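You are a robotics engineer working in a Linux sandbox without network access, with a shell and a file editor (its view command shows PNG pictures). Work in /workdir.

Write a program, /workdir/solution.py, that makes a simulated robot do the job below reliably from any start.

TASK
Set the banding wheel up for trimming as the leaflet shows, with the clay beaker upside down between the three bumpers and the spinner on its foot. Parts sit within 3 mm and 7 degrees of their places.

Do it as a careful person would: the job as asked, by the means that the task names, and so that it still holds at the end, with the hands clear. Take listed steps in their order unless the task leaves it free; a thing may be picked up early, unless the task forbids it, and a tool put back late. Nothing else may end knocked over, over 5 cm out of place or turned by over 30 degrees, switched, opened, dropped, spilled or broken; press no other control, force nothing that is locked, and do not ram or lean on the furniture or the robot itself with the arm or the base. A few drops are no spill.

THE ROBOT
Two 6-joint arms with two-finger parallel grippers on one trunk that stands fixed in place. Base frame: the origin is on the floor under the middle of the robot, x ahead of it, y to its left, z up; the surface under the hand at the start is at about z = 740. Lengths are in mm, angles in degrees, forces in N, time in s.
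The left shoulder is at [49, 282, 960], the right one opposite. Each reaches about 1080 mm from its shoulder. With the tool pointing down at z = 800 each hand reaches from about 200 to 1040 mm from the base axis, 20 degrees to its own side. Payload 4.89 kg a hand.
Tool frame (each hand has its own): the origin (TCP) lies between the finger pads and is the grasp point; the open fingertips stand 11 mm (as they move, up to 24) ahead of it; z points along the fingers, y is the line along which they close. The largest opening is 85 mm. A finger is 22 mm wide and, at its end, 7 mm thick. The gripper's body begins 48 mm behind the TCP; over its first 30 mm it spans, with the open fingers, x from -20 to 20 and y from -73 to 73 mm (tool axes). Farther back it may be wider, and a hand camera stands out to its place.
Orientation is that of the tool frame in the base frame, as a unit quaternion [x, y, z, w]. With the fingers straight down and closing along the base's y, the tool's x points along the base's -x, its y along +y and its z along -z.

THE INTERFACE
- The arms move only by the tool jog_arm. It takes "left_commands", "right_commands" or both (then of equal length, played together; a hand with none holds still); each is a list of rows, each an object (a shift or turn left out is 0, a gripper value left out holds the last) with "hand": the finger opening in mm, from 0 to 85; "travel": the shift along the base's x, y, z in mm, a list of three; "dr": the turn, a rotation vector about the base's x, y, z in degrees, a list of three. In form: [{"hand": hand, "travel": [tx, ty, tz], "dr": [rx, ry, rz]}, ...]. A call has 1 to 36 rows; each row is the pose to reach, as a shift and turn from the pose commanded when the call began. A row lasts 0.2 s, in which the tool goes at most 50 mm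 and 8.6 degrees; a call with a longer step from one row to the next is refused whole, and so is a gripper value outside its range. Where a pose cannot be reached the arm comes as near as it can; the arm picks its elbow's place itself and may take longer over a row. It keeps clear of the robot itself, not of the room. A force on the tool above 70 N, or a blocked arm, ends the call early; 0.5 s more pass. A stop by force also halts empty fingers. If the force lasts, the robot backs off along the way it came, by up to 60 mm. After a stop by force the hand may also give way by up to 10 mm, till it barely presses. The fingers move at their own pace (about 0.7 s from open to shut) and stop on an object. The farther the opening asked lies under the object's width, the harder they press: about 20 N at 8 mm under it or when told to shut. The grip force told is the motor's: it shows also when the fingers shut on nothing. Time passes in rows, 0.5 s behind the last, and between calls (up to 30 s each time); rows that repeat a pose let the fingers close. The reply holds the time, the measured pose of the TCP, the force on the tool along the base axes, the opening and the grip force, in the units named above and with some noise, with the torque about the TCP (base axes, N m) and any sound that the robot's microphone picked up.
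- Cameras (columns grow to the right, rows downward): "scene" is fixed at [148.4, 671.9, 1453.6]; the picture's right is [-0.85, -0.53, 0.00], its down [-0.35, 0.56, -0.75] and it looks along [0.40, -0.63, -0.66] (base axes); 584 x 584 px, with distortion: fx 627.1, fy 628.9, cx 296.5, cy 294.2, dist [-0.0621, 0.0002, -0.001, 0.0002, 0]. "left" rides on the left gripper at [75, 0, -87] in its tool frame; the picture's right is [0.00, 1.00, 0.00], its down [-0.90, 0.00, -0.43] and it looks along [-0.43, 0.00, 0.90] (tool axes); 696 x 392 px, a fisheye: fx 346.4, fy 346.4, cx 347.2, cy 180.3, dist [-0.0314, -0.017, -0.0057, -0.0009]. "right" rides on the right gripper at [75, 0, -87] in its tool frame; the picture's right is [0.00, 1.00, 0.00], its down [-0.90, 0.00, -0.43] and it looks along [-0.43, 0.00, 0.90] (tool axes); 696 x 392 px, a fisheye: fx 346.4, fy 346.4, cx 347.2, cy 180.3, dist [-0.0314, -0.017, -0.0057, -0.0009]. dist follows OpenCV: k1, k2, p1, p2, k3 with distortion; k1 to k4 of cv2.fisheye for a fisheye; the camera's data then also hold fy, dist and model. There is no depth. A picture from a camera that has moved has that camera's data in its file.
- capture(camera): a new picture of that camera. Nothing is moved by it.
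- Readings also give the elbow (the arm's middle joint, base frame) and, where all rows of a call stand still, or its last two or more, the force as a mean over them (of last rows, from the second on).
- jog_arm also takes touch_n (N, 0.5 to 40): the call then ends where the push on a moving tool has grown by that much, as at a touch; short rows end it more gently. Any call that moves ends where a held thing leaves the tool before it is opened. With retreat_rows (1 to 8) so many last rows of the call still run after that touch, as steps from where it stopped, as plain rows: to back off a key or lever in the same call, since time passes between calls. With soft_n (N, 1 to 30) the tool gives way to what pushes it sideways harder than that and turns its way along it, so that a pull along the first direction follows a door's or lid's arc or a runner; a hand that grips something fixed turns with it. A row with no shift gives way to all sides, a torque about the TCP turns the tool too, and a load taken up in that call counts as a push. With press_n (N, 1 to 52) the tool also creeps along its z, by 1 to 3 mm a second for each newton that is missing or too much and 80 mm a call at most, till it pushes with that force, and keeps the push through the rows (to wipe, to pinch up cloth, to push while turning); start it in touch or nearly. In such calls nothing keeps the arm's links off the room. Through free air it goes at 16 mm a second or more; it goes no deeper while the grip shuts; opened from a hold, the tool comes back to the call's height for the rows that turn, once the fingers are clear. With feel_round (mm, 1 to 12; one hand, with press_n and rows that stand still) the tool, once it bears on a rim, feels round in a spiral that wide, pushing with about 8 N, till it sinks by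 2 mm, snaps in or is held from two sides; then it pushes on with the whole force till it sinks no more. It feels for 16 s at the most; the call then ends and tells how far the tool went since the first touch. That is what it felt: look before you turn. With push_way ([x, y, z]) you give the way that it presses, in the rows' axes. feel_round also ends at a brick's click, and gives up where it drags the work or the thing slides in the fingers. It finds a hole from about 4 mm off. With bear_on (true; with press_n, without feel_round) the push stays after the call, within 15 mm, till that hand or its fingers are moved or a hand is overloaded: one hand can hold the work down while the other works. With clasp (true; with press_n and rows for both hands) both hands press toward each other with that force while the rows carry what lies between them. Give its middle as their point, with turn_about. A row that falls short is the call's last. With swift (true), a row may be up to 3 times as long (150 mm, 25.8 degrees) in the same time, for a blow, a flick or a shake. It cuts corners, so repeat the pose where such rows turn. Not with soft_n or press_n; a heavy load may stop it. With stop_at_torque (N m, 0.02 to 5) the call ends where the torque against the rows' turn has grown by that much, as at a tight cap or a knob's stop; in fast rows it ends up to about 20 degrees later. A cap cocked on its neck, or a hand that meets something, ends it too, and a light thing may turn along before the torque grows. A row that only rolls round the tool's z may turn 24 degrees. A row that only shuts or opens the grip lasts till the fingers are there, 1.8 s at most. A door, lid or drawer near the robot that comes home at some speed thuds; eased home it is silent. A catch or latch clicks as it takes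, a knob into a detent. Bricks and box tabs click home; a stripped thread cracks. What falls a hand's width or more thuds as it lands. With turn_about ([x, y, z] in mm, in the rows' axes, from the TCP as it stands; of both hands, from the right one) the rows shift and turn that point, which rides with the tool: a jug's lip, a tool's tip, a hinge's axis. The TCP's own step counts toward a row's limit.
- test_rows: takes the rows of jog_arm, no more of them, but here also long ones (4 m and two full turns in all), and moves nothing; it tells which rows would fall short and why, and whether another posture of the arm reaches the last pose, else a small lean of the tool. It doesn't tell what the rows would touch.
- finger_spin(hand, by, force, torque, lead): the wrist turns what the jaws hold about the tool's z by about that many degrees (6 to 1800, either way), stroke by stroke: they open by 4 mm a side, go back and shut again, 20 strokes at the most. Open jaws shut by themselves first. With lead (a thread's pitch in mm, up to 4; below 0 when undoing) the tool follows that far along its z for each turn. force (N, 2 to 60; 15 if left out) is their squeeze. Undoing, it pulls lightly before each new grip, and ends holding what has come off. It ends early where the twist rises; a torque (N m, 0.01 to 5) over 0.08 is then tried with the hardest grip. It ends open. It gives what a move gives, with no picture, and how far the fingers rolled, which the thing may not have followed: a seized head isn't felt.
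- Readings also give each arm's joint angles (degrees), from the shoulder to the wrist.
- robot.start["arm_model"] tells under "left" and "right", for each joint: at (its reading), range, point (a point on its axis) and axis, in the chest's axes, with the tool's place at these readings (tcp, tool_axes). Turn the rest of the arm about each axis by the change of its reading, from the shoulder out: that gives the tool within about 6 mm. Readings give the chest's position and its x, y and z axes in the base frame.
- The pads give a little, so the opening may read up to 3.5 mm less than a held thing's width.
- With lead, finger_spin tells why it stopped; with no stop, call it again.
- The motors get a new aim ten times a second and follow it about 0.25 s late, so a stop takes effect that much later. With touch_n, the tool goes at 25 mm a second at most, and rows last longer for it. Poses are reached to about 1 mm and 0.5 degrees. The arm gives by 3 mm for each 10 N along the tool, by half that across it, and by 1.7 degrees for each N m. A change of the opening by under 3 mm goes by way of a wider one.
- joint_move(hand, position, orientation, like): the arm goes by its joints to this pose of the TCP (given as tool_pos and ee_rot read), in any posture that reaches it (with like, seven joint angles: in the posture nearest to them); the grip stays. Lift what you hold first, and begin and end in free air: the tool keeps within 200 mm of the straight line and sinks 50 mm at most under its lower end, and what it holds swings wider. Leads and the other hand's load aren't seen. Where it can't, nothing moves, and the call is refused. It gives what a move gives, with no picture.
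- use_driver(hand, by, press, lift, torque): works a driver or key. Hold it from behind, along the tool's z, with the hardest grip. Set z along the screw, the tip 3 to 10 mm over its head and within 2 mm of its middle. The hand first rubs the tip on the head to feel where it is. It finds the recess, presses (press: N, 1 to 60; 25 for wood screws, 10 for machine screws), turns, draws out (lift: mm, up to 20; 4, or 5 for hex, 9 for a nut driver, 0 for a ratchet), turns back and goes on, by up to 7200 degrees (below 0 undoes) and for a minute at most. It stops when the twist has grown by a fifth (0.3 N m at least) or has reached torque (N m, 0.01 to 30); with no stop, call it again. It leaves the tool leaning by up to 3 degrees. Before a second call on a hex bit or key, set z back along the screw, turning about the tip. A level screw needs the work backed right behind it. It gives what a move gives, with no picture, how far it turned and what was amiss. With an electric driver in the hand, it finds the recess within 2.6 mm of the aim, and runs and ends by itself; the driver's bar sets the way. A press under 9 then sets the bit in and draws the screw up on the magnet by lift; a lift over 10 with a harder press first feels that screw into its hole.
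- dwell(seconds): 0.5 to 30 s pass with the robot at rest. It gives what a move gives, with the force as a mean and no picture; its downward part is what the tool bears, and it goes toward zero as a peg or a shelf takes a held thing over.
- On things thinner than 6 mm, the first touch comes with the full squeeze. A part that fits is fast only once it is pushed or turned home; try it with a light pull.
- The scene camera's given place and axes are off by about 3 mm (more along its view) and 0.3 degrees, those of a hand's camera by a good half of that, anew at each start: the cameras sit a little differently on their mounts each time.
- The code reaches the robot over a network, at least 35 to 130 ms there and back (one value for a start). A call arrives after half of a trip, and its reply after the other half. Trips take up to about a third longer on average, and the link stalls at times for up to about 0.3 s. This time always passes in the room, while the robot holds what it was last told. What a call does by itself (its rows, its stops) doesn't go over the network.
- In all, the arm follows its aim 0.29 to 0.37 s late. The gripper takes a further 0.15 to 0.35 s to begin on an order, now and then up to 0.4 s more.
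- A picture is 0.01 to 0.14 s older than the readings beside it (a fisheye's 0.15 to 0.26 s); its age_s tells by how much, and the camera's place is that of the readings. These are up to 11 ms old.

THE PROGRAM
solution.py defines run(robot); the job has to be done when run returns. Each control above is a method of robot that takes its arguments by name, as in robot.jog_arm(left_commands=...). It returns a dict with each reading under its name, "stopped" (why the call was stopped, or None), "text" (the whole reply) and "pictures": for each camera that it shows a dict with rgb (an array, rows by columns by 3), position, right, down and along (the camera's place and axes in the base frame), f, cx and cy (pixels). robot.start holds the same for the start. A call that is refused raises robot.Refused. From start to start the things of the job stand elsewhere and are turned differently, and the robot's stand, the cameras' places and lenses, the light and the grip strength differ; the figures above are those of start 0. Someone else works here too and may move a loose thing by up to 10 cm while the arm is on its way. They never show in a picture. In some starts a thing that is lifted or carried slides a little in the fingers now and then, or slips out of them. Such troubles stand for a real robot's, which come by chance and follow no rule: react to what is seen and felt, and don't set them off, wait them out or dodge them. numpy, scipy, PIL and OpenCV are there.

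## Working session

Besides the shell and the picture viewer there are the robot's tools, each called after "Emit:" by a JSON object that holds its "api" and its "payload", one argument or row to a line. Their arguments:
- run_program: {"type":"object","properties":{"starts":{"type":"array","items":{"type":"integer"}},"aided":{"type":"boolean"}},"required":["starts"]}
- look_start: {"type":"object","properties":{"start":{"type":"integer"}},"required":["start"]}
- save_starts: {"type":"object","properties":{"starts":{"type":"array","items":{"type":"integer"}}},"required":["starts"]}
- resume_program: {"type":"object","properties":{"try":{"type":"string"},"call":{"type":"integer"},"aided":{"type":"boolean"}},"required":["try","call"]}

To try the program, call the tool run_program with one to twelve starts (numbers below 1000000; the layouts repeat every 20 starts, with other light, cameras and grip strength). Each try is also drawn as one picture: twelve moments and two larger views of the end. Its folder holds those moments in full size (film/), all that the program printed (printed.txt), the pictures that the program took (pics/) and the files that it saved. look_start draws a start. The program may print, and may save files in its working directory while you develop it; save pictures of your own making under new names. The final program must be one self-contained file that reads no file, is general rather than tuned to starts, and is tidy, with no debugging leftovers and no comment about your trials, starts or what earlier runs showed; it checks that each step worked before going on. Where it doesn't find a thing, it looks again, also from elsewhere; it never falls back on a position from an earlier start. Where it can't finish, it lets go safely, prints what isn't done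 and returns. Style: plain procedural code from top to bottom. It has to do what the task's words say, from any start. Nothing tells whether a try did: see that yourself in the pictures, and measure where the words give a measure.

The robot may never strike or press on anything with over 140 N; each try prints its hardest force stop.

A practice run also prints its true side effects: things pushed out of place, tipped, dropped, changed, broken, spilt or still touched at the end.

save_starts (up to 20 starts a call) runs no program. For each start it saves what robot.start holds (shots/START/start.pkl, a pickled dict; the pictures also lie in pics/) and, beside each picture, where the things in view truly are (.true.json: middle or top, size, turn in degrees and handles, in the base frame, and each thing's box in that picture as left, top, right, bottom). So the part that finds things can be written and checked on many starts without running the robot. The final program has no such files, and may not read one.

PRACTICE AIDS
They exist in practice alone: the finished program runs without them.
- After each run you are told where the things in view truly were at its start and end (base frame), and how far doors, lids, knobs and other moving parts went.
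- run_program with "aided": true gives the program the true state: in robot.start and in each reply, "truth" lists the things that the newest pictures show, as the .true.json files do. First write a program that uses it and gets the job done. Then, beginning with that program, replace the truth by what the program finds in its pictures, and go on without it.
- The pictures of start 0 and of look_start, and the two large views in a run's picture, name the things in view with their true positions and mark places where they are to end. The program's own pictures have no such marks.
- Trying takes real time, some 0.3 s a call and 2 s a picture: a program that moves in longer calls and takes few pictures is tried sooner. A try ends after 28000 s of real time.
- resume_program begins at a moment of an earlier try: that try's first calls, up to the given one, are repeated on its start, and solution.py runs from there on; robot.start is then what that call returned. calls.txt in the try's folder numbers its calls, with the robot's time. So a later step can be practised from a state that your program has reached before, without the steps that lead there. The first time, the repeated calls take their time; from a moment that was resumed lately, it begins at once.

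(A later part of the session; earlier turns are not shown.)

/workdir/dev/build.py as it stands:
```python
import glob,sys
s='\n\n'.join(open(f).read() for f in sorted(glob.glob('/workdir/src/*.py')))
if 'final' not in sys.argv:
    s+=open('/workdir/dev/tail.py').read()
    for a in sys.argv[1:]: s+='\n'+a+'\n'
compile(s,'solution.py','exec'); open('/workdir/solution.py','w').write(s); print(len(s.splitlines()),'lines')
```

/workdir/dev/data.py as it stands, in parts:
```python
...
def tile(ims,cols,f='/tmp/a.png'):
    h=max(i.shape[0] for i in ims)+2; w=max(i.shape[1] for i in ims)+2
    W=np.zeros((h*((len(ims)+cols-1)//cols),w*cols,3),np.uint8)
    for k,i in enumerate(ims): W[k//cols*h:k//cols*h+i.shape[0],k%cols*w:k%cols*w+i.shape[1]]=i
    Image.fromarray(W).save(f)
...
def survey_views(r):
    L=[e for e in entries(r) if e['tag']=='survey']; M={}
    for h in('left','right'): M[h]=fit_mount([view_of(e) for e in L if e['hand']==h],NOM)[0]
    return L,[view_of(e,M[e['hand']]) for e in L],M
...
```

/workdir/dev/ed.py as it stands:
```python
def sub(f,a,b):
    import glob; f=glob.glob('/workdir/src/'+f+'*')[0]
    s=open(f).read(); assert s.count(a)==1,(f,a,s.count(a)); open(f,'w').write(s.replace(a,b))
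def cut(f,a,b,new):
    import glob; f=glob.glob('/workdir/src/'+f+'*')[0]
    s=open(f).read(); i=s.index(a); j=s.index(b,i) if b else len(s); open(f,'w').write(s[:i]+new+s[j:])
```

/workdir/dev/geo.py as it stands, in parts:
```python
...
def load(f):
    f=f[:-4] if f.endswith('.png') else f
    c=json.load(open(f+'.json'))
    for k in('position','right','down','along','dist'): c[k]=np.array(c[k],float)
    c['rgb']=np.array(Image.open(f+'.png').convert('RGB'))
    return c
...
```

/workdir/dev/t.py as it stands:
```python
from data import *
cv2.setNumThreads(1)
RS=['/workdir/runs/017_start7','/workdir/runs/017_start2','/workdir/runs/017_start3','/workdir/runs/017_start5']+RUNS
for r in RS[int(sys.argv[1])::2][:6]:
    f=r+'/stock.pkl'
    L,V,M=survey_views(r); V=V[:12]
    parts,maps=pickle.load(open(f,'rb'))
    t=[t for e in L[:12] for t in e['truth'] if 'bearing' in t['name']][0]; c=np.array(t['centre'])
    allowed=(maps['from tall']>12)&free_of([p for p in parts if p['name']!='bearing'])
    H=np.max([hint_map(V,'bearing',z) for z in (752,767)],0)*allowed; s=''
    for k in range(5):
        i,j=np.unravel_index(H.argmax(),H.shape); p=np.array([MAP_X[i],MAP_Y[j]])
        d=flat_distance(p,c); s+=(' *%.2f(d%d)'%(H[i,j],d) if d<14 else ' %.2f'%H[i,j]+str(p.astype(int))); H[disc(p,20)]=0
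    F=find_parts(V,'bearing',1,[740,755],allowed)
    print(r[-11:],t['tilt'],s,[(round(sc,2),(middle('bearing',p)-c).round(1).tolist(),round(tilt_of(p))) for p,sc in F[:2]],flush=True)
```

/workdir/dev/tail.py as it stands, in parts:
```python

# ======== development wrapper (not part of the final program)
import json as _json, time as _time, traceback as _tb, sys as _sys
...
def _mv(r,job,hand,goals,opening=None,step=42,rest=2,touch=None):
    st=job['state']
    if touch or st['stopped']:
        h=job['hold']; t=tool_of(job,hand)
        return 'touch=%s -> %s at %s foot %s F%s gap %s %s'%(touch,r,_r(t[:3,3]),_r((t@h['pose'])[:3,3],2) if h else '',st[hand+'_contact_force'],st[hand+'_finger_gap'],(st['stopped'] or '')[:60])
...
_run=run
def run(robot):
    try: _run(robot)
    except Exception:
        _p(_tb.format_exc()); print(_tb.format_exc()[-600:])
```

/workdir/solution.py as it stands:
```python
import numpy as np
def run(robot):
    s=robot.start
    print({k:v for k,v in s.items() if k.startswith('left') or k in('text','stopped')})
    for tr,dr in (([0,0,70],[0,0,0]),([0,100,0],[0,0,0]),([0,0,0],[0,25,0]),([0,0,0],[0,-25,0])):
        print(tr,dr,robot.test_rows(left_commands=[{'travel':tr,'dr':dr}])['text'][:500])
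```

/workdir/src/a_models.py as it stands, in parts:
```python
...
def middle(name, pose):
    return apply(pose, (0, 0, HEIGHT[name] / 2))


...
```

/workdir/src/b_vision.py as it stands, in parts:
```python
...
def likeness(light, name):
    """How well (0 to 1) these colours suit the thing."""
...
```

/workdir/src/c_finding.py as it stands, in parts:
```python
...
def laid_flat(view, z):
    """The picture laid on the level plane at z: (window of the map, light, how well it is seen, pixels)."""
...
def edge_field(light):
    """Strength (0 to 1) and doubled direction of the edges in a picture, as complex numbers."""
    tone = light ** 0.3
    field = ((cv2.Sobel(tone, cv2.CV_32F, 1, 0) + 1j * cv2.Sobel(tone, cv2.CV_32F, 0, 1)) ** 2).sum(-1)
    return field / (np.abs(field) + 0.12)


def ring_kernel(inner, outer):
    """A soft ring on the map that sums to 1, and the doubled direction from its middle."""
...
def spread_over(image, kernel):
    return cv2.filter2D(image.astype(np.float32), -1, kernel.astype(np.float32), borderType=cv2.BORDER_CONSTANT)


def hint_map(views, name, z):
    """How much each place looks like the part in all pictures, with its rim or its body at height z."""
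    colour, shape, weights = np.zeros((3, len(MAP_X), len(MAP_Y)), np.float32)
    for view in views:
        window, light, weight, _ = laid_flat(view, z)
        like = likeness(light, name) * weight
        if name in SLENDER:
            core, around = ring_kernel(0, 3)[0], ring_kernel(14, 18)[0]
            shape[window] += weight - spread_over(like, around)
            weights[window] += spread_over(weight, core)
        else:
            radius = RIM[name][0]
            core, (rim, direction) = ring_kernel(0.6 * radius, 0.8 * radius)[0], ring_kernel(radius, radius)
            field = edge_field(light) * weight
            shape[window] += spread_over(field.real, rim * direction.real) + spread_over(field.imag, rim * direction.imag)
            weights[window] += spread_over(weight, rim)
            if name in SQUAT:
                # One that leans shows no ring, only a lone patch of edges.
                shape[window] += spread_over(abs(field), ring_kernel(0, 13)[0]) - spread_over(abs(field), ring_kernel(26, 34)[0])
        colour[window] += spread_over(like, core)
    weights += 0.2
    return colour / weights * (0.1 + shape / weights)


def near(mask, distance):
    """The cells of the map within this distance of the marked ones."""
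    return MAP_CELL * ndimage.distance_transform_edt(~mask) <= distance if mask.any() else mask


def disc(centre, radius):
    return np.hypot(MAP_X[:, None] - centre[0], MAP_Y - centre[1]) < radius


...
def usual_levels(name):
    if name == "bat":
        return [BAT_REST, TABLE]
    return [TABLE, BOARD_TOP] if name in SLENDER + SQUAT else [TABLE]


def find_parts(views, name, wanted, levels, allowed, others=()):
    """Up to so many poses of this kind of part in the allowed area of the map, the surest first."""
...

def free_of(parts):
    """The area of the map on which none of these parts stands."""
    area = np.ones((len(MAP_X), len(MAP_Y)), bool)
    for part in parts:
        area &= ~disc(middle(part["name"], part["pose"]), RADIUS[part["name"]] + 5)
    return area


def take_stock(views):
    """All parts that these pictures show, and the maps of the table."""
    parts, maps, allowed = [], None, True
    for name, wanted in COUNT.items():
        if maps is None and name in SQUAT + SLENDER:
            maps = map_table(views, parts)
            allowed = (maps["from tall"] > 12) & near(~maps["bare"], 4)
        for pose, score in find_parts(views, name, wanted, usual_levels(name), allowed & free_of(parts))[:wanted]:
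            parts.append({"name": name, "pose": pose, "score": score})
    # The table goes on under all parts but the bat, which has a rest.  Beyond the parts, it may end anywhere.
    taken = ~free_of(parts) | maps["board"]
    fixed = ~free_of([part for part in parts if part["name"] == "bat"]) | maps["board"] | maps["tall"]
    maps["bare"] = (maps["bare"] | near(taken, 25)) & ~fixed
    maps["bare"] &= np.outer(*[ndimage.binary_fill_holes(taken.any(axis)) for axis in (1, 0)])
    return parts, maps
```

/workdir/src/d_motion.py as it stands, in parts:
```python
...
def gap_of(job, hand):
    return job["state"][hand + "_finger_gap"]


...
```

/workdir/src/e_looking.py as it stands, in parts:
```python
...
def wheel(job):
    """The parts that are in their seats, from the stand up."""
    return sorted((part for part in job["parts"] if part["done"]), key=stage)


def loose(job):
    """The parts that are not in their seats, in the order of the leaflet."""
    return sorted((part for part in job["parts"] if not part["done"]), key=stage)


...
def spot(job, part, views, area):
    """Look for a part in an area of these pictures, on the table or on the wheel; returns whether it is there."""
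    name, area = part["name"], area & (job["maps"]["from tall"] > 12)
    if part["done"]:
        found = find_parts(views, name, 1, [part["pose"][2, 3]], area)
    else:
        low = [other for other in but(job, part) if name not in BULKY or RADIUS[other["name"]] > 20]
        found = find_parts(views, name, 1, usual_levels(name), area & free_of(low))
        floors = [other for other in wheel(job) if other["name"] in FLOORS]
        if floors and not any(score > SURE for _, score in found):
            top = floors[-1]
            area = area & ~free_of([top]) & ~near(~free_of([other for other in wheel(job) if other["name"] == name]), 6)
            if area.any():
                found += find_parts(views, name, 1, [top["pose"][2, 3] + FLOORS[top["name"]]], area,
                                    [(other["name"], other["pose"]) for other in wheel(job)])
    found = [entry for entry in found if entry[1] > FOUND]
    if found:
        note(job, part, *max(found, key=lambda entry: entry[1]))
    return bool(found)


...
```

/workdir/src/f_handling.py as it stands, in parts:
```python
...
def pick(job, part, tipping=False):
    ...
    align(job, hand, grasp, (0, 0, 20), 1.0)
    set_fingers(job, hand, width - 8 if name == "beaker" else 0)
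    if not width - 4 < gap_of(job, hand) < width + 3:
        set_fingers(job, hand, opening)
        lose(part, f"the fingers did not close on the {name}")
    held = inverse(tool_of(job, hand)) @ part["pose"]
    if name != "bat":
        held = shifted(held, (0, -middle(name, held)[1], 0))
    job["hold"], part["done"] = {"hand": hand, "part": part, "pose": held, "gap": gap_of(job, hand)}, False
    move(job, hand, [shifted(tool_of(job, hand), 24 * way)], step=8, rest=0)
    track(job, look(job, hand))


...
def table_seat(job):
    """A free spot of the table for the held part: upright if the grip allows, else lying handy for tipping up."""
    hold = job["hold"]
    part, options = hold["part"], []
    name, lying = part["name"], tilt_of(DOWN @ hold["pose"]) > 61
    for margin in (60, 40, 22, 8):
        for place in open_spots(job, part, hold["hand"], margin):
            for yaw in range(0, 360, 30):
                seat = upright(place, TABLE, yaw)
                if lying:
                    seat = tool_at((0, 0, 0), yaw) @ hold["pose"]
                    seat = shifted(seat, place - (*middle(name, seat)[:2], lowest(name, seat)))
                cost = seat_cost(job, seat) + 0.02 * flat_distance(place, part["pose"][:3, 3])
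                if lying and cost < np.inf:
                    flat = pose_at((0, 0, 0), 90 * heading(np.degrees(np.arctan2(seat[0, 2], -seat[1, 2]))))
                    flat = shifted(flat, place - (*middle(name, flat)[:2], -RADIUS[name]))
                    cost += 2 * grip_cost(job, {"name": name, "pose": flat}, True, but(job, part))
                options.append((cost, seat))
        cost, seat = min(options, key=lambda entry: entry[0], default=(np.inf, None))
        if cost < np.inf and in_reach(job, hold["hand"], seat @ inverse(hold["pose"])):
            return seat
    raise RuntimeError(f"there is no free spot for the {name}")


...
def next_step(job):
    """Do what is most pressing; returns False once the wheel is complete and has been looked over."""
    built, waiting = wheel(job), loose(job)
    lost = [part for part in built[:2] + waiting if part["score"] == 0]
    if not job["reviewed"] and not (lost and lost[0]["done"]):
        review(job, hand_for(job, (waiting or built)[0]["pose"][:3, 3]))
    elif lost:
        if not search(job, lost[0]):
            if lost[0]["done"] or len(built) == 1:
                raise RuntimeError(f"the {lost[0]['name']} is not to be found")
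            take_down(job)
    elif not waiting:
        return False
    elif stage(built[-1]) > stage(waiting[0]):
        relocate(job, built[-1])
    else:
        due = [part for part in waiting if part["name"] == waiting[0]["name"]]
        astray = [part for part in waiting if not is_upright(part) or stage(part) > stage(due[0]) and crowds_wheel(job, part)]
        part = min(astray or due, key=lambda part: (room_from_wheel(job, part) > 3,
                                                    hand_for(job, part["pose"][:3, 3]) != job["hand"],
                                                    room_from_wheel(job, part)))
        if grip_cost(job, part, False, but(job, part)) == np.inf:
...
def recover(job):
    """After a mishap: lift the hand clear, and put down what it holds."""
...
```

```bash
cd /workdir/dev && python3 - <<'EOF'
from ed import *
cut('c_','def hint_map','def near(','''def hint_map(views, name, z):
    """How much each place looks like the part in all pictures, with its rim or its body at height z."""
    colour, shape, patch, lone, weights = np.zeros((5, len(MAP_X), len(MAP_Y)), np.float32)
    for view in views:
        window, light, weight, _ = laid_flat(view, z)
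        like = likeness(light, name) * weight
        if name in SLENDER:
            core, around = ring_kernel(0, 3)[0], ring_kernel(14, 18)[0]
            shape[window] += weight - spread_over(like, around)
            weights[window] += spread_over(weight, core)
        else:
            radius = RIM[name][0]
            core, (rim, direction) = ring_kernel(0.6 * radius, 0.8 * radius)[0], ring_kernel(radius, radius)
            field = edge_field(light)
            for component in (np.real, np.imag):
                shape[window] += spread_over(component(field) * weight, rim * component(direction))
            weights[window] += spread_over(weight, rim)
            if name in SQUAT:
                # One that leans shows no ring, only a lone patch of edges in its colour.
                inside, around, busy = ring_kernel(0, 13)[0], ring_kernel(26, 34)[0], np.abs(field)
                patch[window] += spread_over(busy * like, inside)
                lone[window] += spread_over(busy * weight, inside) - spread_over(busy * weight, around)
        colour[window] += spread_over(like, core)
    weights += 0.2
    return (colour * (0.1 * weights + shape) + 1.5 * patch * lone) / weights ** 2


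''')
cut('c_','def free_of','def take_stock','''def free_of(parts, margin=5):
    """The area of the map that lies this far clear of these parts."""
    area = np.ones((len(MAP_X), len(MAP_Y)), bool)
    for part in parts:
        area &= ~disc(middle(part["name"], part["pose"]), RADIUS[part["name"]] + margin)
    return area


''')
sub('c_','''        for pose, score in find_parts(views, name, wanted, usual_levels(name), allowed & free_of(parts))[:wanted]:''','''        area = allowed & free_of(parts, 5 if name in SLENDER else 10)
        for pose, score in find_parts(views, name, wanted, usual_levels(name), area)[:wanted]:''')
sub('e_','area & free_of(low))','area & free_of(low, 5 if name in SLENDER else 10))')
s=open('t.py').read().replace("!='bearing'])","!='bearing'],10)"); open('t.py','w').write(s)
EOF
export OMP_NUM_THREADS=1; (python3 t.py 0 > /tmp/f0.txt 2>&1 & python3 t.py 1 > /tmp/f1.txt 2>&1; wait); cat /tmp/f0.txt /tmp/f1.txt
python3 - <<'EOF'
from data import *
r='/workdir/runs/017_start7'; L,V,M=survey_views(r); parts,maps=pickle.load(open(r+'/stock.pkl','rb'))
im=np.zeros(maps['bare'].shape+(3,),np.uint8); im[maps['bare']]=200; im[maps['board']]=(200,120,0); im[maps['tall']]=(200,0,0)
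for q in parts: im[disc(middle(q['name'],q['pose']),RADIUS[q['name']])]=(0,80,255)
im[disc((1016,-562),8)]=(0,255,0)
tile([im[::-1,::-1],V[3]['rgb'][::-1,::-1]],1)
EOF
```

```text
/017_start7 49  0.69[1016 -562] *0.50(d3) 0.35[1062   84] 0.34[1086  204] 0.32[722 360] [(0.62, [-0.3, -0.7, -0.9], 50), (0.38, [264.4, 358.0, 14.9], 90)]
/017_start3 0  *1.06(d2) 0.68[1018 -562] 0.32[ 486 -300] 0.27[ 852 -372] 0.26[950 230] [(0.85, [-1.4, -1.1, 0.0], 0)]
/009_start2 0  *1.13(d1) 0.36[ 710 -236] 0.31[754 398] 0.28[474 366] 0.28[ 766 -152] [(0.66, [-0.5, -0.5, 0.0], 0)]
/009_start7 49  *0.52(d3) 0.36[726 356] 0.34[808 322] 0.32[ 536 -328] 0.30[542 578] [(0.6, [-0.2, -0.6, -0.9], 48), (0.46, [-278.8, -477.7, 14.7], 47)]
/010_start0 0  *1.01(d1) 0.45[ 812 -332] 0.45[964 250] 0.34[ 816 -300] 0.29[786 206] [(0.8, [-0.2, -0.0, 0.0], 0)]
010_start15 0  *1.18(d1) 0.30[770 234] 0.30[710 376] 0.30[ 640 -300] 0.29[ 544 -338] [(0.67, [0.3, -0.1, 0.0], 0)]
/017_start2 0  *1.12(d1) 0.41[ 958 -502] 0.30[ 706 -236] 0.29[576 -68] 0.28[ 762 -312] [(0.67, [-0.7, -0.9, 0.0], 0)]
/017_start5 0  *1.20(d2) 0.75[1016 -562] 0.47[ 792 -346] 0.38[ 786 -378] 0.33[938 254] [(0.79, [-0.7, 0.1, 0.0], 0)]
/009_start5 0  *1.14(d1) 0.43[ 786 -378] 0.35[ 676 -212] 0.30[532 548] 0.30[ 780 -356] [(0.84, [-0.5, -0.2, 0.0], 0)]
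/009_start8 0  *1.10(d1) 0.42[614 398] 0.38[ 738 -386] 0.33[882 190] 0.29[478 382] [(0.56, [-0.5, -0.4, 0.0], 0), (0.38, [144.3, 598.0, 9.6], 58)]
010_start14 0  *1.07(d4) 0.34[894 214] 0.34[ 540 -324] 0.34[752 -28] 0.33[754  12] [(0.79, [-0.1, 0.5, 0.0], 0)]
010_start16 0  *0.75(d1) 0.34[ 908 -232] 0.34[ 938 -242] 0.31[ 782 -262] 0.31[ 852 -182] [(0.72, [-0.6, -0.2, 0.0], 0)]
```

View /tmp/a.png

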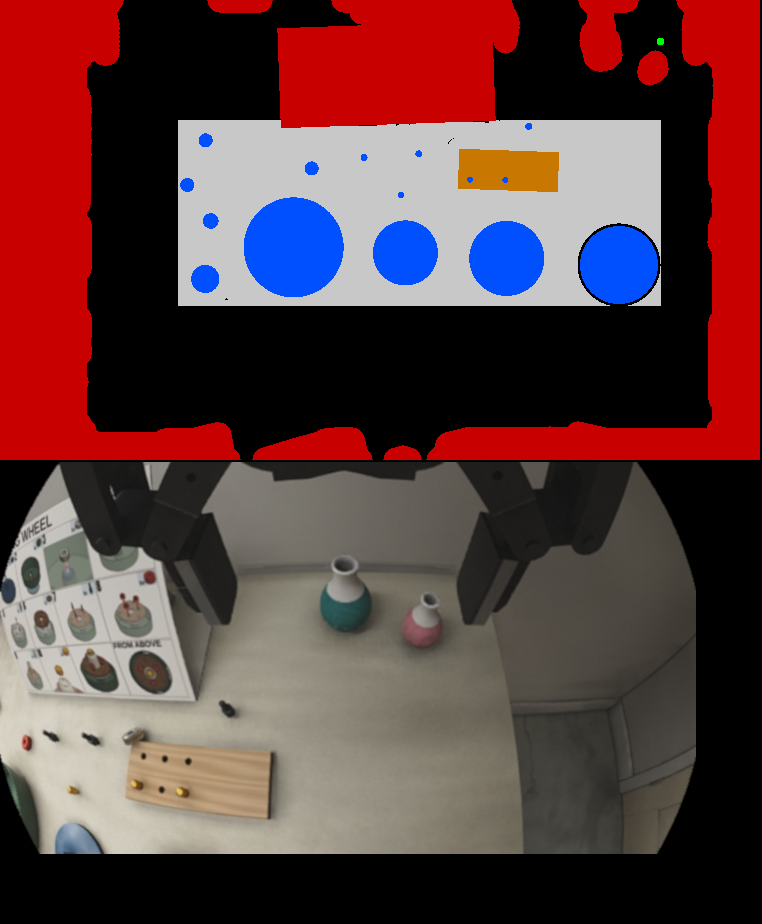

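```bash
cd /workdir/dev && python3 - <<'EOF'
from ed import *
cut('f_','def run(robot):',None,'''def attempt(job, action):
    """Carry out an action, once the last mishap is cleared up; returns whether that went without another."""
    try:
        if job["upset"]:
            recover(job)
            job["upset"] = False
        action(job)
    except (RuntimeError, job["robot"].Refused) as trouble:
        print("Setback:", trouble)
        job.update(upset=True, reviewed=False, setbacks=job["setbacks"] + 1)
    return not job["upset"]


def run(robot):
    job = {"robot": robot, "state": robot.start, "mount": {}, "white": {}, "maps": None, "parts": [],
           "hand": None, "hold": None, "reviewed": False, "upset": False, "setbacks": 0}
    most_built = 0
    for _ in range(150):
        attempt(job, next_step if job["parts"] else survey)
        if len(wheel(job)) > most_built:
            most_built, job["setbacks"] = len(wheel(job)), 0
        complete = job["reviewed"] and not loose(job)
        if complete or job["setbacks"] > 10:
            break
    for _ in range(3):
        if attempt(job, park):
            break
    missing = ", ".join(part["name"] for part in loose(job))
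    print("The wheel is set up." if complete else "Not done: " + (missing or "the wheel could not be looked over"))
''')
sub('f_','''    """Do what is most pressing; returns False once the wheel is complete and has been looked over."""''','''    """Do what is most pressing: look, search, clear the way, or fit the part that is due."""''')
sub('f_','''    elif not waiting:
        return False
''','')
sub('f_','''not in BULKY
    return True
''','''not in BULKY
''')
sub('f_','''    raise RuntimeError(f"there is no free spot for the {name}")''','''    return hold["origin"]''')
sub('f_','''    """A free spot of the table for the held part: upright if the grip allows, else lying handy for tipping up."""''','''    """A free spot of the table for the held part, or else where it came from.

    It is to stand upright there if the grip allows, or else to lie handy for tipping up.
    """''')
sub('f_','''    job["hold"], part["done"] = {"hand": hand, "part": part, "pose": held, "gap": gap_of(job, hand)}, False
''','''    job["hold"] = {"hand": hand, "part": part, "pose": held, "gap": gap_of(job, hand), "origin": part["pose"]}
    part["done"] = False
''')
s=open('tail.py').read()
s=s.replace("""    if touch or st['stopped']:""","""    if 'out of reach' in st['text']: return 'SHORT '+st['text'].split('out of reach')[1].split('\\n')[0][:200]
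    if (touch and (r or touch!=10)) or st['stopped']:""")
open('tail.py','w').write(s)
EOF
cd .. && python3 dev/build.py
```

```text
1585 lines
```

Emit:
{"api": "run_program", "payload": {
  "starts": [5,7,9,14,15,16,18,19],
  "aided": true
}}

```text
start 5: the program ran to its end; ended at 1052 s after 557 calls; force stops 0; side effects: none; picture: runs/019_start5/film.png
truly, at the start (base frame, mm): wheel stand middle [750.0, 0.0, 781.0], turned 87.0 degrees; splash pan middle [389.0, 160.0, 768.0], turned -164.0 degrees; thrust bearing middle [674.0, -193.0, 746.0], turned 175.0 degrees; banding wheel head middle [468.0, -236.0, 756.0], turned 101.0 degrees; wheel bat middle [529.0, -467.0, 763.0], turned -85.0 degrees; bat pin middle [745.0, -157.0, 758.0], turned -90.0 degrees; centring post middle [537.0, -64.0, 761.0], turned 60.0 degrees; rubber bumper middle [701.0, 126.0, 748.0], turned -117.0 degrees; bat pin middle [746.0, -192.0, 758.0], turned -90.0 degrees; centring post middle [796.0, -363.0, 747.0], turned 173.0 degrees; rubber bumper middle [688.0, 291.0, 748.0], turned 113.0 degrees; bat pin middle [746.0, -227.0, 758.0], turned -90.0 degrees; centring post middle [634.0, 73.0, 761.0], turned 155.0 degrees; rubber bumper middle [741.0, 328.0, 748.0], turned -89.0 degrees; clay beaker middle [537.0, 366.0, 773.0], turned -80.0 degrees; trimming spinner middle [620.0, 342.0, 747.0], turned -58.0 degrees
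truly, at the end (base frame, mm): wheel stand middle [750.0, 0.0, 781.0], turned 87.0 degrees; splash pan middle [750.0, 0.0, 788.0], turned -164.0 degrees; banding wheel head middle [751.0, 0.0, 818.0], turned 111.0 degrees; wheel bat middle [750.0, 0.0, 839.0], turned -9.0 degrees; bat pin middle [799.0, -40.0, 837.0], turned -143.0 degrees; centring post middle [743.0, -43.0, 856.0], turned 50.0 degrees; rubber bumper middle [717.0, 27.0, 866.0], turned -67.0 degrees; bat pin middle [692.0, -23.0, 837.0], turned -128.0 degrees; rubber bumper middle [744.0, -43.0, 866.0], turned 89.0 degrees; bat pin middle [760.0, 62.0, 837.0], turned -53.0 degrees; centring post middle [716.0, 27.0, 856.0], turned 163.0 degrees; rubber bumper middle [790.0, 15.0, 866.0], turned -113.0 degrees; clay beaker middle [750.0, 0.0, 877.0], turned -134.0 degrees; trimming spinner middle [750.0, 1.0, 913.0], turned -81.0 degrees; bat rest middle [529.0, -466.0, 749.0], turned -84.0 degrees
Setback: the post is not where it was
Setback: the post is not where it was
Setback: the post does not go into its seat
Setback: the post does not go into its seat
The wheel is set up.

start 7: the program ran to its end; ended at 2400 s after 1298 calls; force stops 0; side effects: none; picture: runs/019_start7/film.png
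truly, at the start (base frame, mm): wheel stand middle [594.0, -52.0, 781.0], turned -4.0 degrees; splash pan middle [605.0, 171.0, 768.0], turned 99.0 degrees; thrust bearing middle [805.0, -157.0, 756.0], turned 145.0 degrees; banding wheel head middle [583.0, -253.0, 756.0], turned 0.0 degrees; wheel bat middle [571.0, -478.0, 763.0], turned -88.0 degrees; bat pin middle [740.0, -180.0, 758.0], turned -90.0 degrees; centring post middle [792.0, -78.0, 761.0], turned -24.0 degrees; rubber bumper middle [762.0, 135.0, 748.0], turned 3.0 degrees; bat pin middle [709.0, -43.0, 752.0], turned -14.0 degrees; centring post middle [784.0, 31.0, 761.0], turned 95.0 degrees; rubber bumper middle [819.0, 347.0, 748.0], turned -63.0 degrees; bat pin middle [740.0, -250.0, 758.0], turned -90.0 degrees; centring post middle [847.0, -297.0, 761.0], turned 58.0 degrees; rubber bumper middle [730.0, 384.0, 748.0], turned -117.0 degrees; clay beaker middle [542.0, 348.0, 773.0], turned -79.0 degrees; trimming spinner middle [657.0, 337.0, 747.0], turned -179.0 degrees
truly, at the end (base frame, mm): splash pan middle [593.0, -51.0, 788.0], turned 84.0 degrees; banding wheel head middle [594.0, -52.0, 818.0], turned -15.0 degrees; wheel bat middle [594.0, -51.0, 839.0], turned -15.0 degrees; bat pin middle [610.0, 10.0, 837.0], turned -75.0 degrees; centring post middle [563.0, -21.0, 856.0], turned -9.0 degrees; rubber bumper middle [564.0, -20.0, 866.0], turned -12.0 degrees; bat pin middle [533.0, -68.0, 837.0], turned -13.0 degrees; centring post middle [583.0, -92.0, 856.0], turned 81.0 degrees; rubber bumper middle [583.0, -92.0, 866.0], turned -93.0 degrees; bat pin middle [638.0, -96.0, 837.0], turned -73.0 degrees; centring post middle [635.0, -39.0, 856.0], turned 43.0 degrees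; rubber bumper middle [635.0, -39.0, 866.0], turned -163.0 degrees; clay beaker middle [593.0, -50.0, 877.0], turned -123.0 degrees; trimming spinner middle [593.0, -50.0, 913.0], turned 152.0 degrees; bat rest middle [570.0, -478.0, 749.0], turned -88.0 degrees
The wheel is set up.

start 9: the program ran to its end; ended at 762 s after 449 calls; force stops 0; side effects: none; picture: runs/019_start9/film.png
truly, at the start (base frame, mm): wheel stand middle [597.0, 24.0, 781.0], turned 1.0 degrees; splash pan middle [440.0, 218.0, 768.0], turned 90.0 degrees; thrust bearing middle [721.0, -158.0, 761.0], turned -97.0 degrees; banding wheel head middle [489.0, -188.0, 756.0], turned 116.0 degrees; wheel bat middle [559.0, -437.0, 763.0], turned -83.0 degrees; bat pin middle [685.0, -28.0, 752.0], turned -175.0 degrees; centring post middle [490.0, 26.0, 761.0], turned -121.0 degrees; rubber bumper middle [678.0, 141.0, 748.0], turned -145.0 degrees; bat pin middle [664.0, -152.0, 758.0], turned -93.0 degrees; centring post middle [474.0, -55.0, 761.0], turned 160.0 degrees; rubber bumper middle [781.0, 388.0, 748.0], turned -108.0 degrees; bat pin middle [662.0, -186.0, 758.0], turned -93.0 degrees; centring post middle [788.0, -242.0, 761.0], turned -66.0 degrees; rubber bumper middle [708.0, 419.0, 748.0], turned -84.0 degrees; clay beaker middle [617.0, 311.0, 773.0], turned -128.0 degrees; trimming spinner middle [693.0, 281.0, 747.0], turned -78.0 degrees
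truly, at the end (base frame, mm): wheel stand middle [597.0, 24.0, 781.0], turned 1.0 degrees; splash pan middle [596.0, 24.0, 788.0], turned 75.0 degrees; banding wheel head middle [596.0, 24.0, 818.0], turned 120.0 degrees; wheel bat middle [596.0, 23.0, 839.0], turned 0.0 degrees; bat pin middle [651.0, -7.0, 837.0], turned -174.0 degrees; centring post middle [559.0, 45.0, 856.0], turned -121.0 degrees; rubber bumper middle [597.0, -20.0, 866.0], turned -70.0 degrees; bat pin middle [542.0, -8.0, 837.0], turned -138.0 degrees; rubber bumper middle [559.0, 45.0, 866.0], turned -123.0 degrees; bat pin middle [596.0, 87.0, 837.0], turned -78.0 degrees; centring post middle [597.0, -20.0, 856.0], turned -36.0 degrees; rubber bumper middle [634.0, 45.0, 866.0], turned -114.0 degrees; clay beaker middle [596.0, 23.0, 877.0], turned -158.0 degrees; trimming spinner middle [595.0, 22.0, 913.0], turned -108.0 degrees; bat rest middle [559.0, -438.0, 749.0], turned -83.0 degrees
The wheel is set up.

start 14: the program ran to its end; ended at 748 s after 464 calls; force stops 0; side effects: none; picture: runs/019_start14/film.png
truly, at the start (base frame, mm): wheel stand middle [496.0, -18.0, 781.0], turned -158.0 degrees; splash pan middle [563.0, 197.0, 768.0], turned -88.0 degrees; thrust bearing middle [758.0, -8.0, 746.0], turned -132.0 degrees; banding wheel head middle [492.0, -249.0, 756.0], turned 75.0 degrees; wheel bat middle [608.0, -475.0, 763.0], turned -109.0 degrees; bat pin middle [664.0, -71.0, 746.0], turned -175.0 degrees; centring post middle [616.0, -306.0, 761.0], turned -106.0 degrees; rubber bumper middle [727.0, 188.0, 748.0], turned 9.0 degrees; bat pin middle [683.0, -164.0, 758.0], turned -87.0 degrees; centring post middle [616.0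, 66.0, 761.0], turned 132.0 degrees; rubber bumper middle [702.0, 255.0, 748.0], turned -96.0 degrees; bat pin middle [685.0, -199.0, 758.0], turned -87.0 degrees; centring post middle [686.0, -59.0, 761.0], turned 107.0 degrees; rubber bumper middle [561.0, 429.0, 748.0], turned -84.0 degrees; clay beaker middle [530.0, 357.0, 773.0], turned -109.0 degrees; trimming spinner middle [622.0, 337.0, 747.0], turned -89.0 degrees
truly, at the end (base frame, mm): splash pan middle [495.0, -19.0, 788.0], turned -104.0 degrees; banding wheel head middle [496.0, -18.0, 818.0], turned 123.0 degrees; wheel bat middle [495.0, -18.0, 839.0], turned -117.0 degrees; bat pin middle [443.0, -52.0, 837.0], turned 124.0 degrees; centring post middle [453.0, 3.0, 858.0], turned -73.0 degrees; rubber bumper middle [530.0, 7.0, 866.0], turned -3.0 degrees; bat pin middle [552.0, -46.0, 837.0], turned -133.0 degrees; centring post middle [531.0, 6.0, 856.0], turned -121.0 degrees; rubber bumper middle [451.0, 4.0, 868.0], turned -125.0 degrees; bat pin middle [492.0, 45.0, 837.0], turned -72.0 degrees; centring post middle [497.0, -60.0, 856.0], turned 50.0 degrees; rubber bumper middle [497.0, -60.0, 866.0], turned -172.0 degrees; clay beaker middle [494.0, -17.0, 877.0], turned -151.0 degrees; trimming spinner middle [494.0, -16.0, 913.0], turned -116.0 degrees; bat rest middle [608.0, -474.0, 749.0], turned -109.0 degrees
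The wheel is set up.

start 15: the program ran to its end; ended at 630 s after 363 calls; force stops 0; side effects: none; picture: runs/019_start15/film.png
truly, at the start (base frame, mm): wheel stand middle [601.0, -18.0, 781.0], turned -126.0 degrees; splash pan middle [627.0, 200.0, 768.0], turned -87.0 degrees; thrust bearing middle [659.0, -299.0, 746.0], turned 31.0 degrees; banding wheel head middle [528.0, -253.0, 756.0], turned 172.0 degrees; wheel bat middle [614.0, -474.0, 763.0], turned -127.0 degrees; bat pin middle [744.0, -170.0, 758.0], turned -86.0 degrees; centring post middle [640.0, -215.0, 761.0], turned -106.0 degrees; rubber bumper middle [729.0, -23.0, 748.0], turned -155.0 degrees; bat pin middle [757.0, -114.0, 746.0], turned 5.0 degrees; centring post middle [767.0, 112.0, 761.0], turned 133.0 degrees; rubber bumper middle [905.0, 290.0, 748.0], turned -61.0 degrees; bat pin middle [748.0, -240.0, 758.0], turned -86.0 degrees; centring post middle [639.0, -152.0, 761.0], turned -99.0 degrees; rubber bumper middle [714.0, 405.0, 748.0], turned -39.0 degrees; clay beaker middle [545.0, 386.0, 773.0], turned -117.0 degrees; trimming spinner middle [779.0, 260.0, 747.0], turned -126.0 degrees
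truly, at the end (base frame, mm): splash pan middle [600.0, -18.0, 788.0], turned -103.0 degrees; banding wheel head middle [601.0, -17.0, 818.0], turned 180.0 degrees; wheel bat middle [601.0, -18.0, 839.0], turned -60.0 degrees; bat pin middle [546.0, 14.0, 837.0], turned -73.0 degrees; centring post middle [563.0, -40.0, 856.0], turned -76.0 degrees; rubber bumper middle [638.0, -39.0, 866.0], turned -5.0 degrees; bat pin middle [600.0, -81.0, 837.0], turned 15.0 degrees; centring post middle [638.0, -40.0, 856.0], turned 118.0 degrees; rubber bumper middle [563.0, -40.0, 866.0], turned -90.0 degrees; bat pin middle [655.0, 14.0, 837.0], turned -57.0 degrees; centring post middle [600.0, 25.0, 856.0], turned -174.0 degrees; rubber bumper middle [600.0, 26.0, 866.0], turned -84.0 degrees; clay beaker middle [601.0, -17.0, 877.0], turned -162.0 degrees; trimming spinner middle [601.0, -17.0, 913.0], turned -155.0 degrees; bat rest middle [614.0, -474.0, 749.0], turned -127.0 degrees
The wheel is set up.

start 16: the program ran to its end; ended at 1853 s after 1023 calls; force stops 0; side effects: none; picture: runs/019_start16/film.png
truly, at the start (base frame, mm): wheel stand middle [633.0, 55.0, 781.0], turned -90.0 degrees; splash pan middle [498.0, 280.0, 768.0], turned 81.0 degrees; thrust bearing middle [795.0, -277.0, 746.0], turned -159.0 degrees; banding wheel head middle [596.0, -142.0, 756.0], turned -68.0 degrees; wheel bat middle [598.0, -357.0, 763.0], turned -72.0 degrees; bat pin middle [794.0, 60.0, 752.0], turned 124.0 degrees; centring post middle [747.0, -289.0, 761.0], turned 165.0 degrees; rubber bumper middle [665.0, 236.0, 748.0], turned -70.0 degrees; bat pin middle [740.0, -115.0, 758.0], turned -90.0 degrees; centring post middle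 [753.0, -366.0, 761.0], turned -6.0 degrees; rubber bumper middle [782.0, 450.0, 748.0], turned -23.0 degrees; bat pin middle [740.0, -150.0, 758.0], turned -90.0 degrees; centring post middle [927.0, -230.0, 761.0], turned -174.0 degrees; rubber bumper middle [625.0, 446.0, 748.0], turned -64.0 degrees; clay beaker middle [522.0, 455.0, 773.0], turned 40.0 degrees; trimming spinner middle [654.0, 394.0, 747.0], turned -84.0 degrees
truly, at the end (base frame, mm): wheel stand middle [633.0, 55.0, 781.0], turned -90.0 degrees; splash pan middle [633.0, 56.0, 788.0], turned 65.0 degrees; banding wheel head middle [632.0, 55.0, 818.0], turned -61.0 degrees; wheel bat middle [632.0, 55.0, 839.0], turned -61.0 degrees; bat pin middle [688.0, 85.0, 837.0], turned 105.0 degrees; centring post middle [594.0, 34.0, 856.0], turned -91.0 degrees; rubber bumper middle [633.0, 99.0, 866.0], turned -86.0 degrees; bat pin middle [578.0, 87.0, 837.0], turned -135.0 degrees; centring post middle [633.0, 98.0, 856.0], turned 23.0 degrees; rubber bumper middle [639.0, -140.0, 748.0], turned -90.0 degrees; bat pin middle [631.0, -8.0, 837.0], turned -105.0 degrees; centring post middle [632.0, 16.0, 851.0], turned 93.0 degrees; rubber bumper middle [594.0, 34.0, 866.0], turned -80.0 degrees; clay beaker middle [522.0, 455.0, 773.0], turned 40.0 degrees; trimming spinner middle [654.0, 394.0, 747.0], turned -84.0 degrees; bat rest middle [598.0, -357.0, 749.0], turned -72.0 degrees
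Setback: the head slipped out of the fingers
Setback: the post slipped out of the fingers
Setback: the bumper met something above its seat
Setback: the bumper met something above its seat
Setback: the bumper does not go into its seat
Setback: the bumper does not go into its seat
Setback: the bumper does not go into its seat
Setback: the bumper does not go into its seat
Setback: the bumper does not go into its seat
Setback: the bumper does not go into its seat
Setback: the bumper does not go into its seat
Setback: the bumper does not go into its seat
Setback: the bumper does not go into its seat
Not done: bumper, beaker, spinner

start 18: the program ran to its end; ended at 679 s after 365 calls; force stops 0; side effects: none; picture: runs/019_start18/film.png
truly, at the start (base frame, mm): wheel stand middle [462.0, -46.0, 781.0], turned -89.0 degrees; splash pan middle [514.0, 186.0, 768.0], turned -72.0 degrees; thrust bearing middle [636.0, -236.0, 746.0], turned 30.0 degrees; banding wheel head middle [492.0, -254.0, 756.0], turned 174.0 degrees; wheel bat middle [591.0, -483.0, 763.0], turned -121.0 degrees; bat pin middle [715.0, -168.0, 758.0], turned -83.0 degrees; centring post middle [803.0, 119.0, 761.0], turned -92.0 degrees; rubber bumper middle [616.0, -68.0, 748.0], turned 151.0 degrees; bat pin middle [720.0, -202.0, 758.0], turned -83.0 degrees; centring post middle [822.0, -156.0, 761.0], turned 88.0 degrees; rubber bumper middle [839.0, 275.0, 748.0], turned -94.0 degrees; bat pin middle [724.0, -237.0, 758.0], turned -83.0 degrees; centring post middle [739.0, -106.0, 747.0], turned 17.0 degrees; rubber bumper middle [773.0, 379.0, 748.0], turned -71.0 degrees; clay beaker middle [559.0, 396.0, 773.0], turned -76.0 degrees; trimming spinner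 middle [629.0, 355.0, 747.0], turned -76.0 degrees
truly, at the end (base frame, mm): wheel stand middle [462.0, -46.0, 781.0], turned -89.0 degrees; splash pan middle [462.0, -46.0, 788.0], turned -87.0 degrees; banding wheel head middle [463.0, -46.0, 818.0], turned 180.0 degrees; wheel bat middle [462.0, -46.0, 839.0], turned -60.0 degrees; bat pin middle [462.0, -109.0, 837.0], turned -129.0 degrees; centring post middle [499.0, -67.0, 856.0], turned -106.0 degrees; rubber bumper middle [499.0, -67.0, 866.0], turned -74.0 degrees; bat pin middle [517.0, -15.0, 837.0], turned 7.0 degrees; centring post middle [462.0, -3.0, 856.0], turned 118.0 degrees; rubber bumper middle [462.0, -3.0, 866.0], turned -124.0 degrees; bat pin middle [408.0, -14.0, 837.0], turned -37.0 degrees; centring post middle [424.0, -67.0, 856.0], turned -158.0 degrees; rubber bumper middle [424.0, -67.0, 866.0], turned -117.0 degrees; clay beaker middle [461.0, -46.0, 877.0], turned -121.0 degrees; trimming spinner middle [461.0, -46.0, 913.0], turned -107.0 degrees; bat rest middle [591.0, -484.0, 749.0], turned -121.0 degrees
The wheel is set up.

start 19: the program ran to its end; ended at 1205 s after 710 calls; force stops 0; side effects: none; picture: runs/019_start19/film.png
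truly, at the start (base frame, mm): wheel stand middle [789.0, 33.0, 781.0], turned -85.0 degrees; splash pan middle [531.0, 229.0, 768.0], turned -70.0 degrees; thrust bearing middle [788.0, -412.0, 746.0], turned -23.0 degrees; banding wheel head middle [582.0, -151.0, 756.0], turned -42.0 degrees; wheel bat middle [675.0, -390.0, 763.0], turned -90.0 degrees; bat pin middle [801.0, -136.0, 758.0], turned -93.0 degrees; centring post middle [675.0, 58.0, 761.0], turned 163.0 degrees; rubber bumper middle [726.0, 290.0, 748.0], turned 154.0 degrees; bat pin middle [799.0, -171.0, 758.0], turned -93.0 degrees; centring post middle [852.0, -67.0, 761.0], turned -104.0 degrees; rubber bumper middle [797.0, 244.0, 748.0], turned -50.0 degrees; bat pin middle [797.0, -206.0, 758.0], turned -93.0 degrees; centring post middle [557.0, -358.0, 761.0], turned 20.0 degrees; rubber bumper middle [810.0, 307.0, 748.0], turned -126.0 degrees; clay beaker middle [535.0, 419.0, 773.0], turned -91.0 degrees; trimming spinner middle [706.0, 415.0, 747.0], turned -94.0 degrees
truly, at the end (base frame, mm): wheel stand middle [789.0, 33.0, 781.0], turned -85.0 degrees; splash pan middle [788.0, 33.0, 788.0], turned -70.0 degrees; banding wheel head middle [789.0, 32.0, 818.0], turned -1.0 degrees; wheel bat middle [788.0, 32.0, 839.0], turned -121.0 degrees; bat pin middle [733.0, 2.0, 837.0], turned -154.0 degrees; rubber bumper middle [787.0, -11.0, 866.0], turned 139.0 degrees; bat pin middle [842.0, 0.0, 837.0], turned -153.0 degrees; centring post middle [787.0, -11.0, 856.0], turned -75.0 degrees; rubber bumper middle [750.0, 55.0, 866.0], turned -66.0 degrees; bat pin middle [790.0, 95.0, 837.0], turned 73.0 degrees; centring post middle [751.0, 55.0, 856.0], turned 64.0 degrees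; rubber bumper middle [825.0, 53.0, 866.0], turned -142.0 degrees; clay beaker middle [787.0, 33.0, 877.0], turned -137.0 degrees; trimming spinner middle [787.0, 33.0, 913.0], turned -125.0 degrees; bat rest middle [675.0, -389.0, 749.0], turned -90.0 degrees
Setback: the post is out of the fingers' reach
Setback: the pan is not where it was
Setback: there is no room to seat the pin in this grip
Setback: there is no room to seat the pin in this grip
Setback: there is no room to seat the pin in this grip
Setback: there is no room to seat the pin in this grip
Setback: there is no room to seat the pin in this grip
Setback: there is no room to seat the pin in this grip
Setback: there is no room to seat the pin in this grip
Setback: there is no room to seat the pin in this grip
Setback: there is no room to seat the pin in this grip
Setback: there is no room to seat the post in this grip
The wheel is set up.
```

```bash
cd /workdir
f() { grep -E "=====|!!" runs/$1/trace.txt | sed -E 's/ +/ /g; s/======== //; s/ cpu [0-9]+//; s/RuntimeError//' | tr '\n' ';' | cut -c1-${2:-1500}; echo; echo; }; f 019_start7 900; f 019_start14; f 019_start5; f 019_start19 900; f 019_start9 500
```

```text
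 87.0 relocate pin; 127.0 relocate bearing; 181.7 relocate bearing; 239.4 relocate bearing; 295.8 relocate bearing; 351.1 relocate bearing; 405.5 relocate bearing; 462.4 relocate bearing; 521.7 relocate bearing; 578.9 relocate bearing; 633.0 relocate bearing; 688.6 relocate bearing; 744.2 relocate bearing; 800.2 relocate bearing; 857.2 relocate bearing; 923.5 relocate bearing; 987.1 relocate bearing;1042.8 relocate bearing;1100.9 relocate bearing;1157.9 relocate bearing;1214.0 relocate bearing;1276.6 relocate bearing;1338.4 relocate bearing;1394.1 relocate bearing;1448.6 relocate bearing;1507.1 relocate bearing;1564.4 relocate bearing;1622.4 relocate bearing;1681.7 relocate bearing;1744.0 relocate bearing;1807.3 relocate bearing;1855.5 fit_part pan;1889.7 fit_part bearing;1939.3 fit_part head;1969.0 fit_part pin;1998.3 fit_part pin;2024.6 fit_part pin;2077.1 fit_part bat;2111.6 fit_part 


 82.8 make_room pin; 82.8 relocate post; 124.8 relocate pin; 169.2 fit_part pan; 209.2 fit_part bearing; 259.7 fit_part head; 292.5 fit_part pin; 325.9 fit_part pin; 358.9 fit_part pin; 397.9 fit_part bat; 432.3 fit_part post; 463.6 fit_part post; 506.4 fit_part post; 540.3 fit_part bumper; 576.5 fit_part bumper; 611.1 fit_part bumper; 648.0 fit_part beaker; 695.2 fit_part spinner;


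 79.7 relocate post; 94.2 !! pick ('the post is not where it was'); 135.3 relocate post; 147.6 !! pick ('the post is not where it was'); 189.8 relocate post; 256.8 fit_part pan; 291.6 fit_part bearing; 333.8 fit_part head; 367.7 fit_part pin; 397.7 fit_part pin; 431.1 fit_part pin; 469.2 fit_part bat; 505.4 fit_part post; 538.9 fit_part post; 610.4 !! insert ('the post does not go into its seat'); 686.3 fit_part post; 719.1 fit_part post; 775.0 !! insert ('the post does not go into its seat'); 813.5 relocate post; 848.9 fit_part post; 880.8 fit_part bumper; 914.7 fit_part bumper; 944.7 fit_part bumper; 974.8 fit_part beaker;1007.2 fit_part spinner;


 67.5 relocate post; 107.0 relocate post; 107.0 !! pick ("the post is out of the fingers' reach"); 144.1 relocate post; 187.2 fit_part pan; 193.5 !! pick ('the pan is not where it was'); 224.5 fit_part pan; 261.9 fit_part bearing; 311.9 fit_part head; 343.9 fit_part pin; 382.8 fit_part pin; 412.0 fit_part pin; 427.6 !! insert ('there is no room to seat the pin in this grip'); 453.2 fit_part pin; 470.4 !! insert ('there is no room to seat the pin in this grip'); 495.6 fit_part pin; 511.1 !! insert ('there is no room to seat the pin in this grip'); 537.9 fit_part pin; 554.7 !! insert ('there is no room to seat the pin in this grip'); 580.9 fit_part pin; 597.8 !! insert ('there is no room to seat the pin in this grip'); 625.7 fit_part pin; 641.1 !! insert ('there is no room to seat the pin in this grip'); 667.4 fit_part pin; 683.2 !! insert ('there is no room to seat the pin in this grip');


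 68.5 relocate pin; 114.3 relocate post; 156.8 fit_part pan; 200.3 fit_part bearing; 252.4 fit_part head; 290.4 fit_part pin; 323.8 fit_part pin; 360.3 fit_part pin; 415.1 fit_part bat; 449.5 fit_part post; 484.6 fit_part post; 522.0 fit_part post; 559.1 fit_part bumper; 602.8 fit_part bumper; 639.4 fit_part bumper; 677.2 fit_part beaker; 712.2 fit_part spinner;
```

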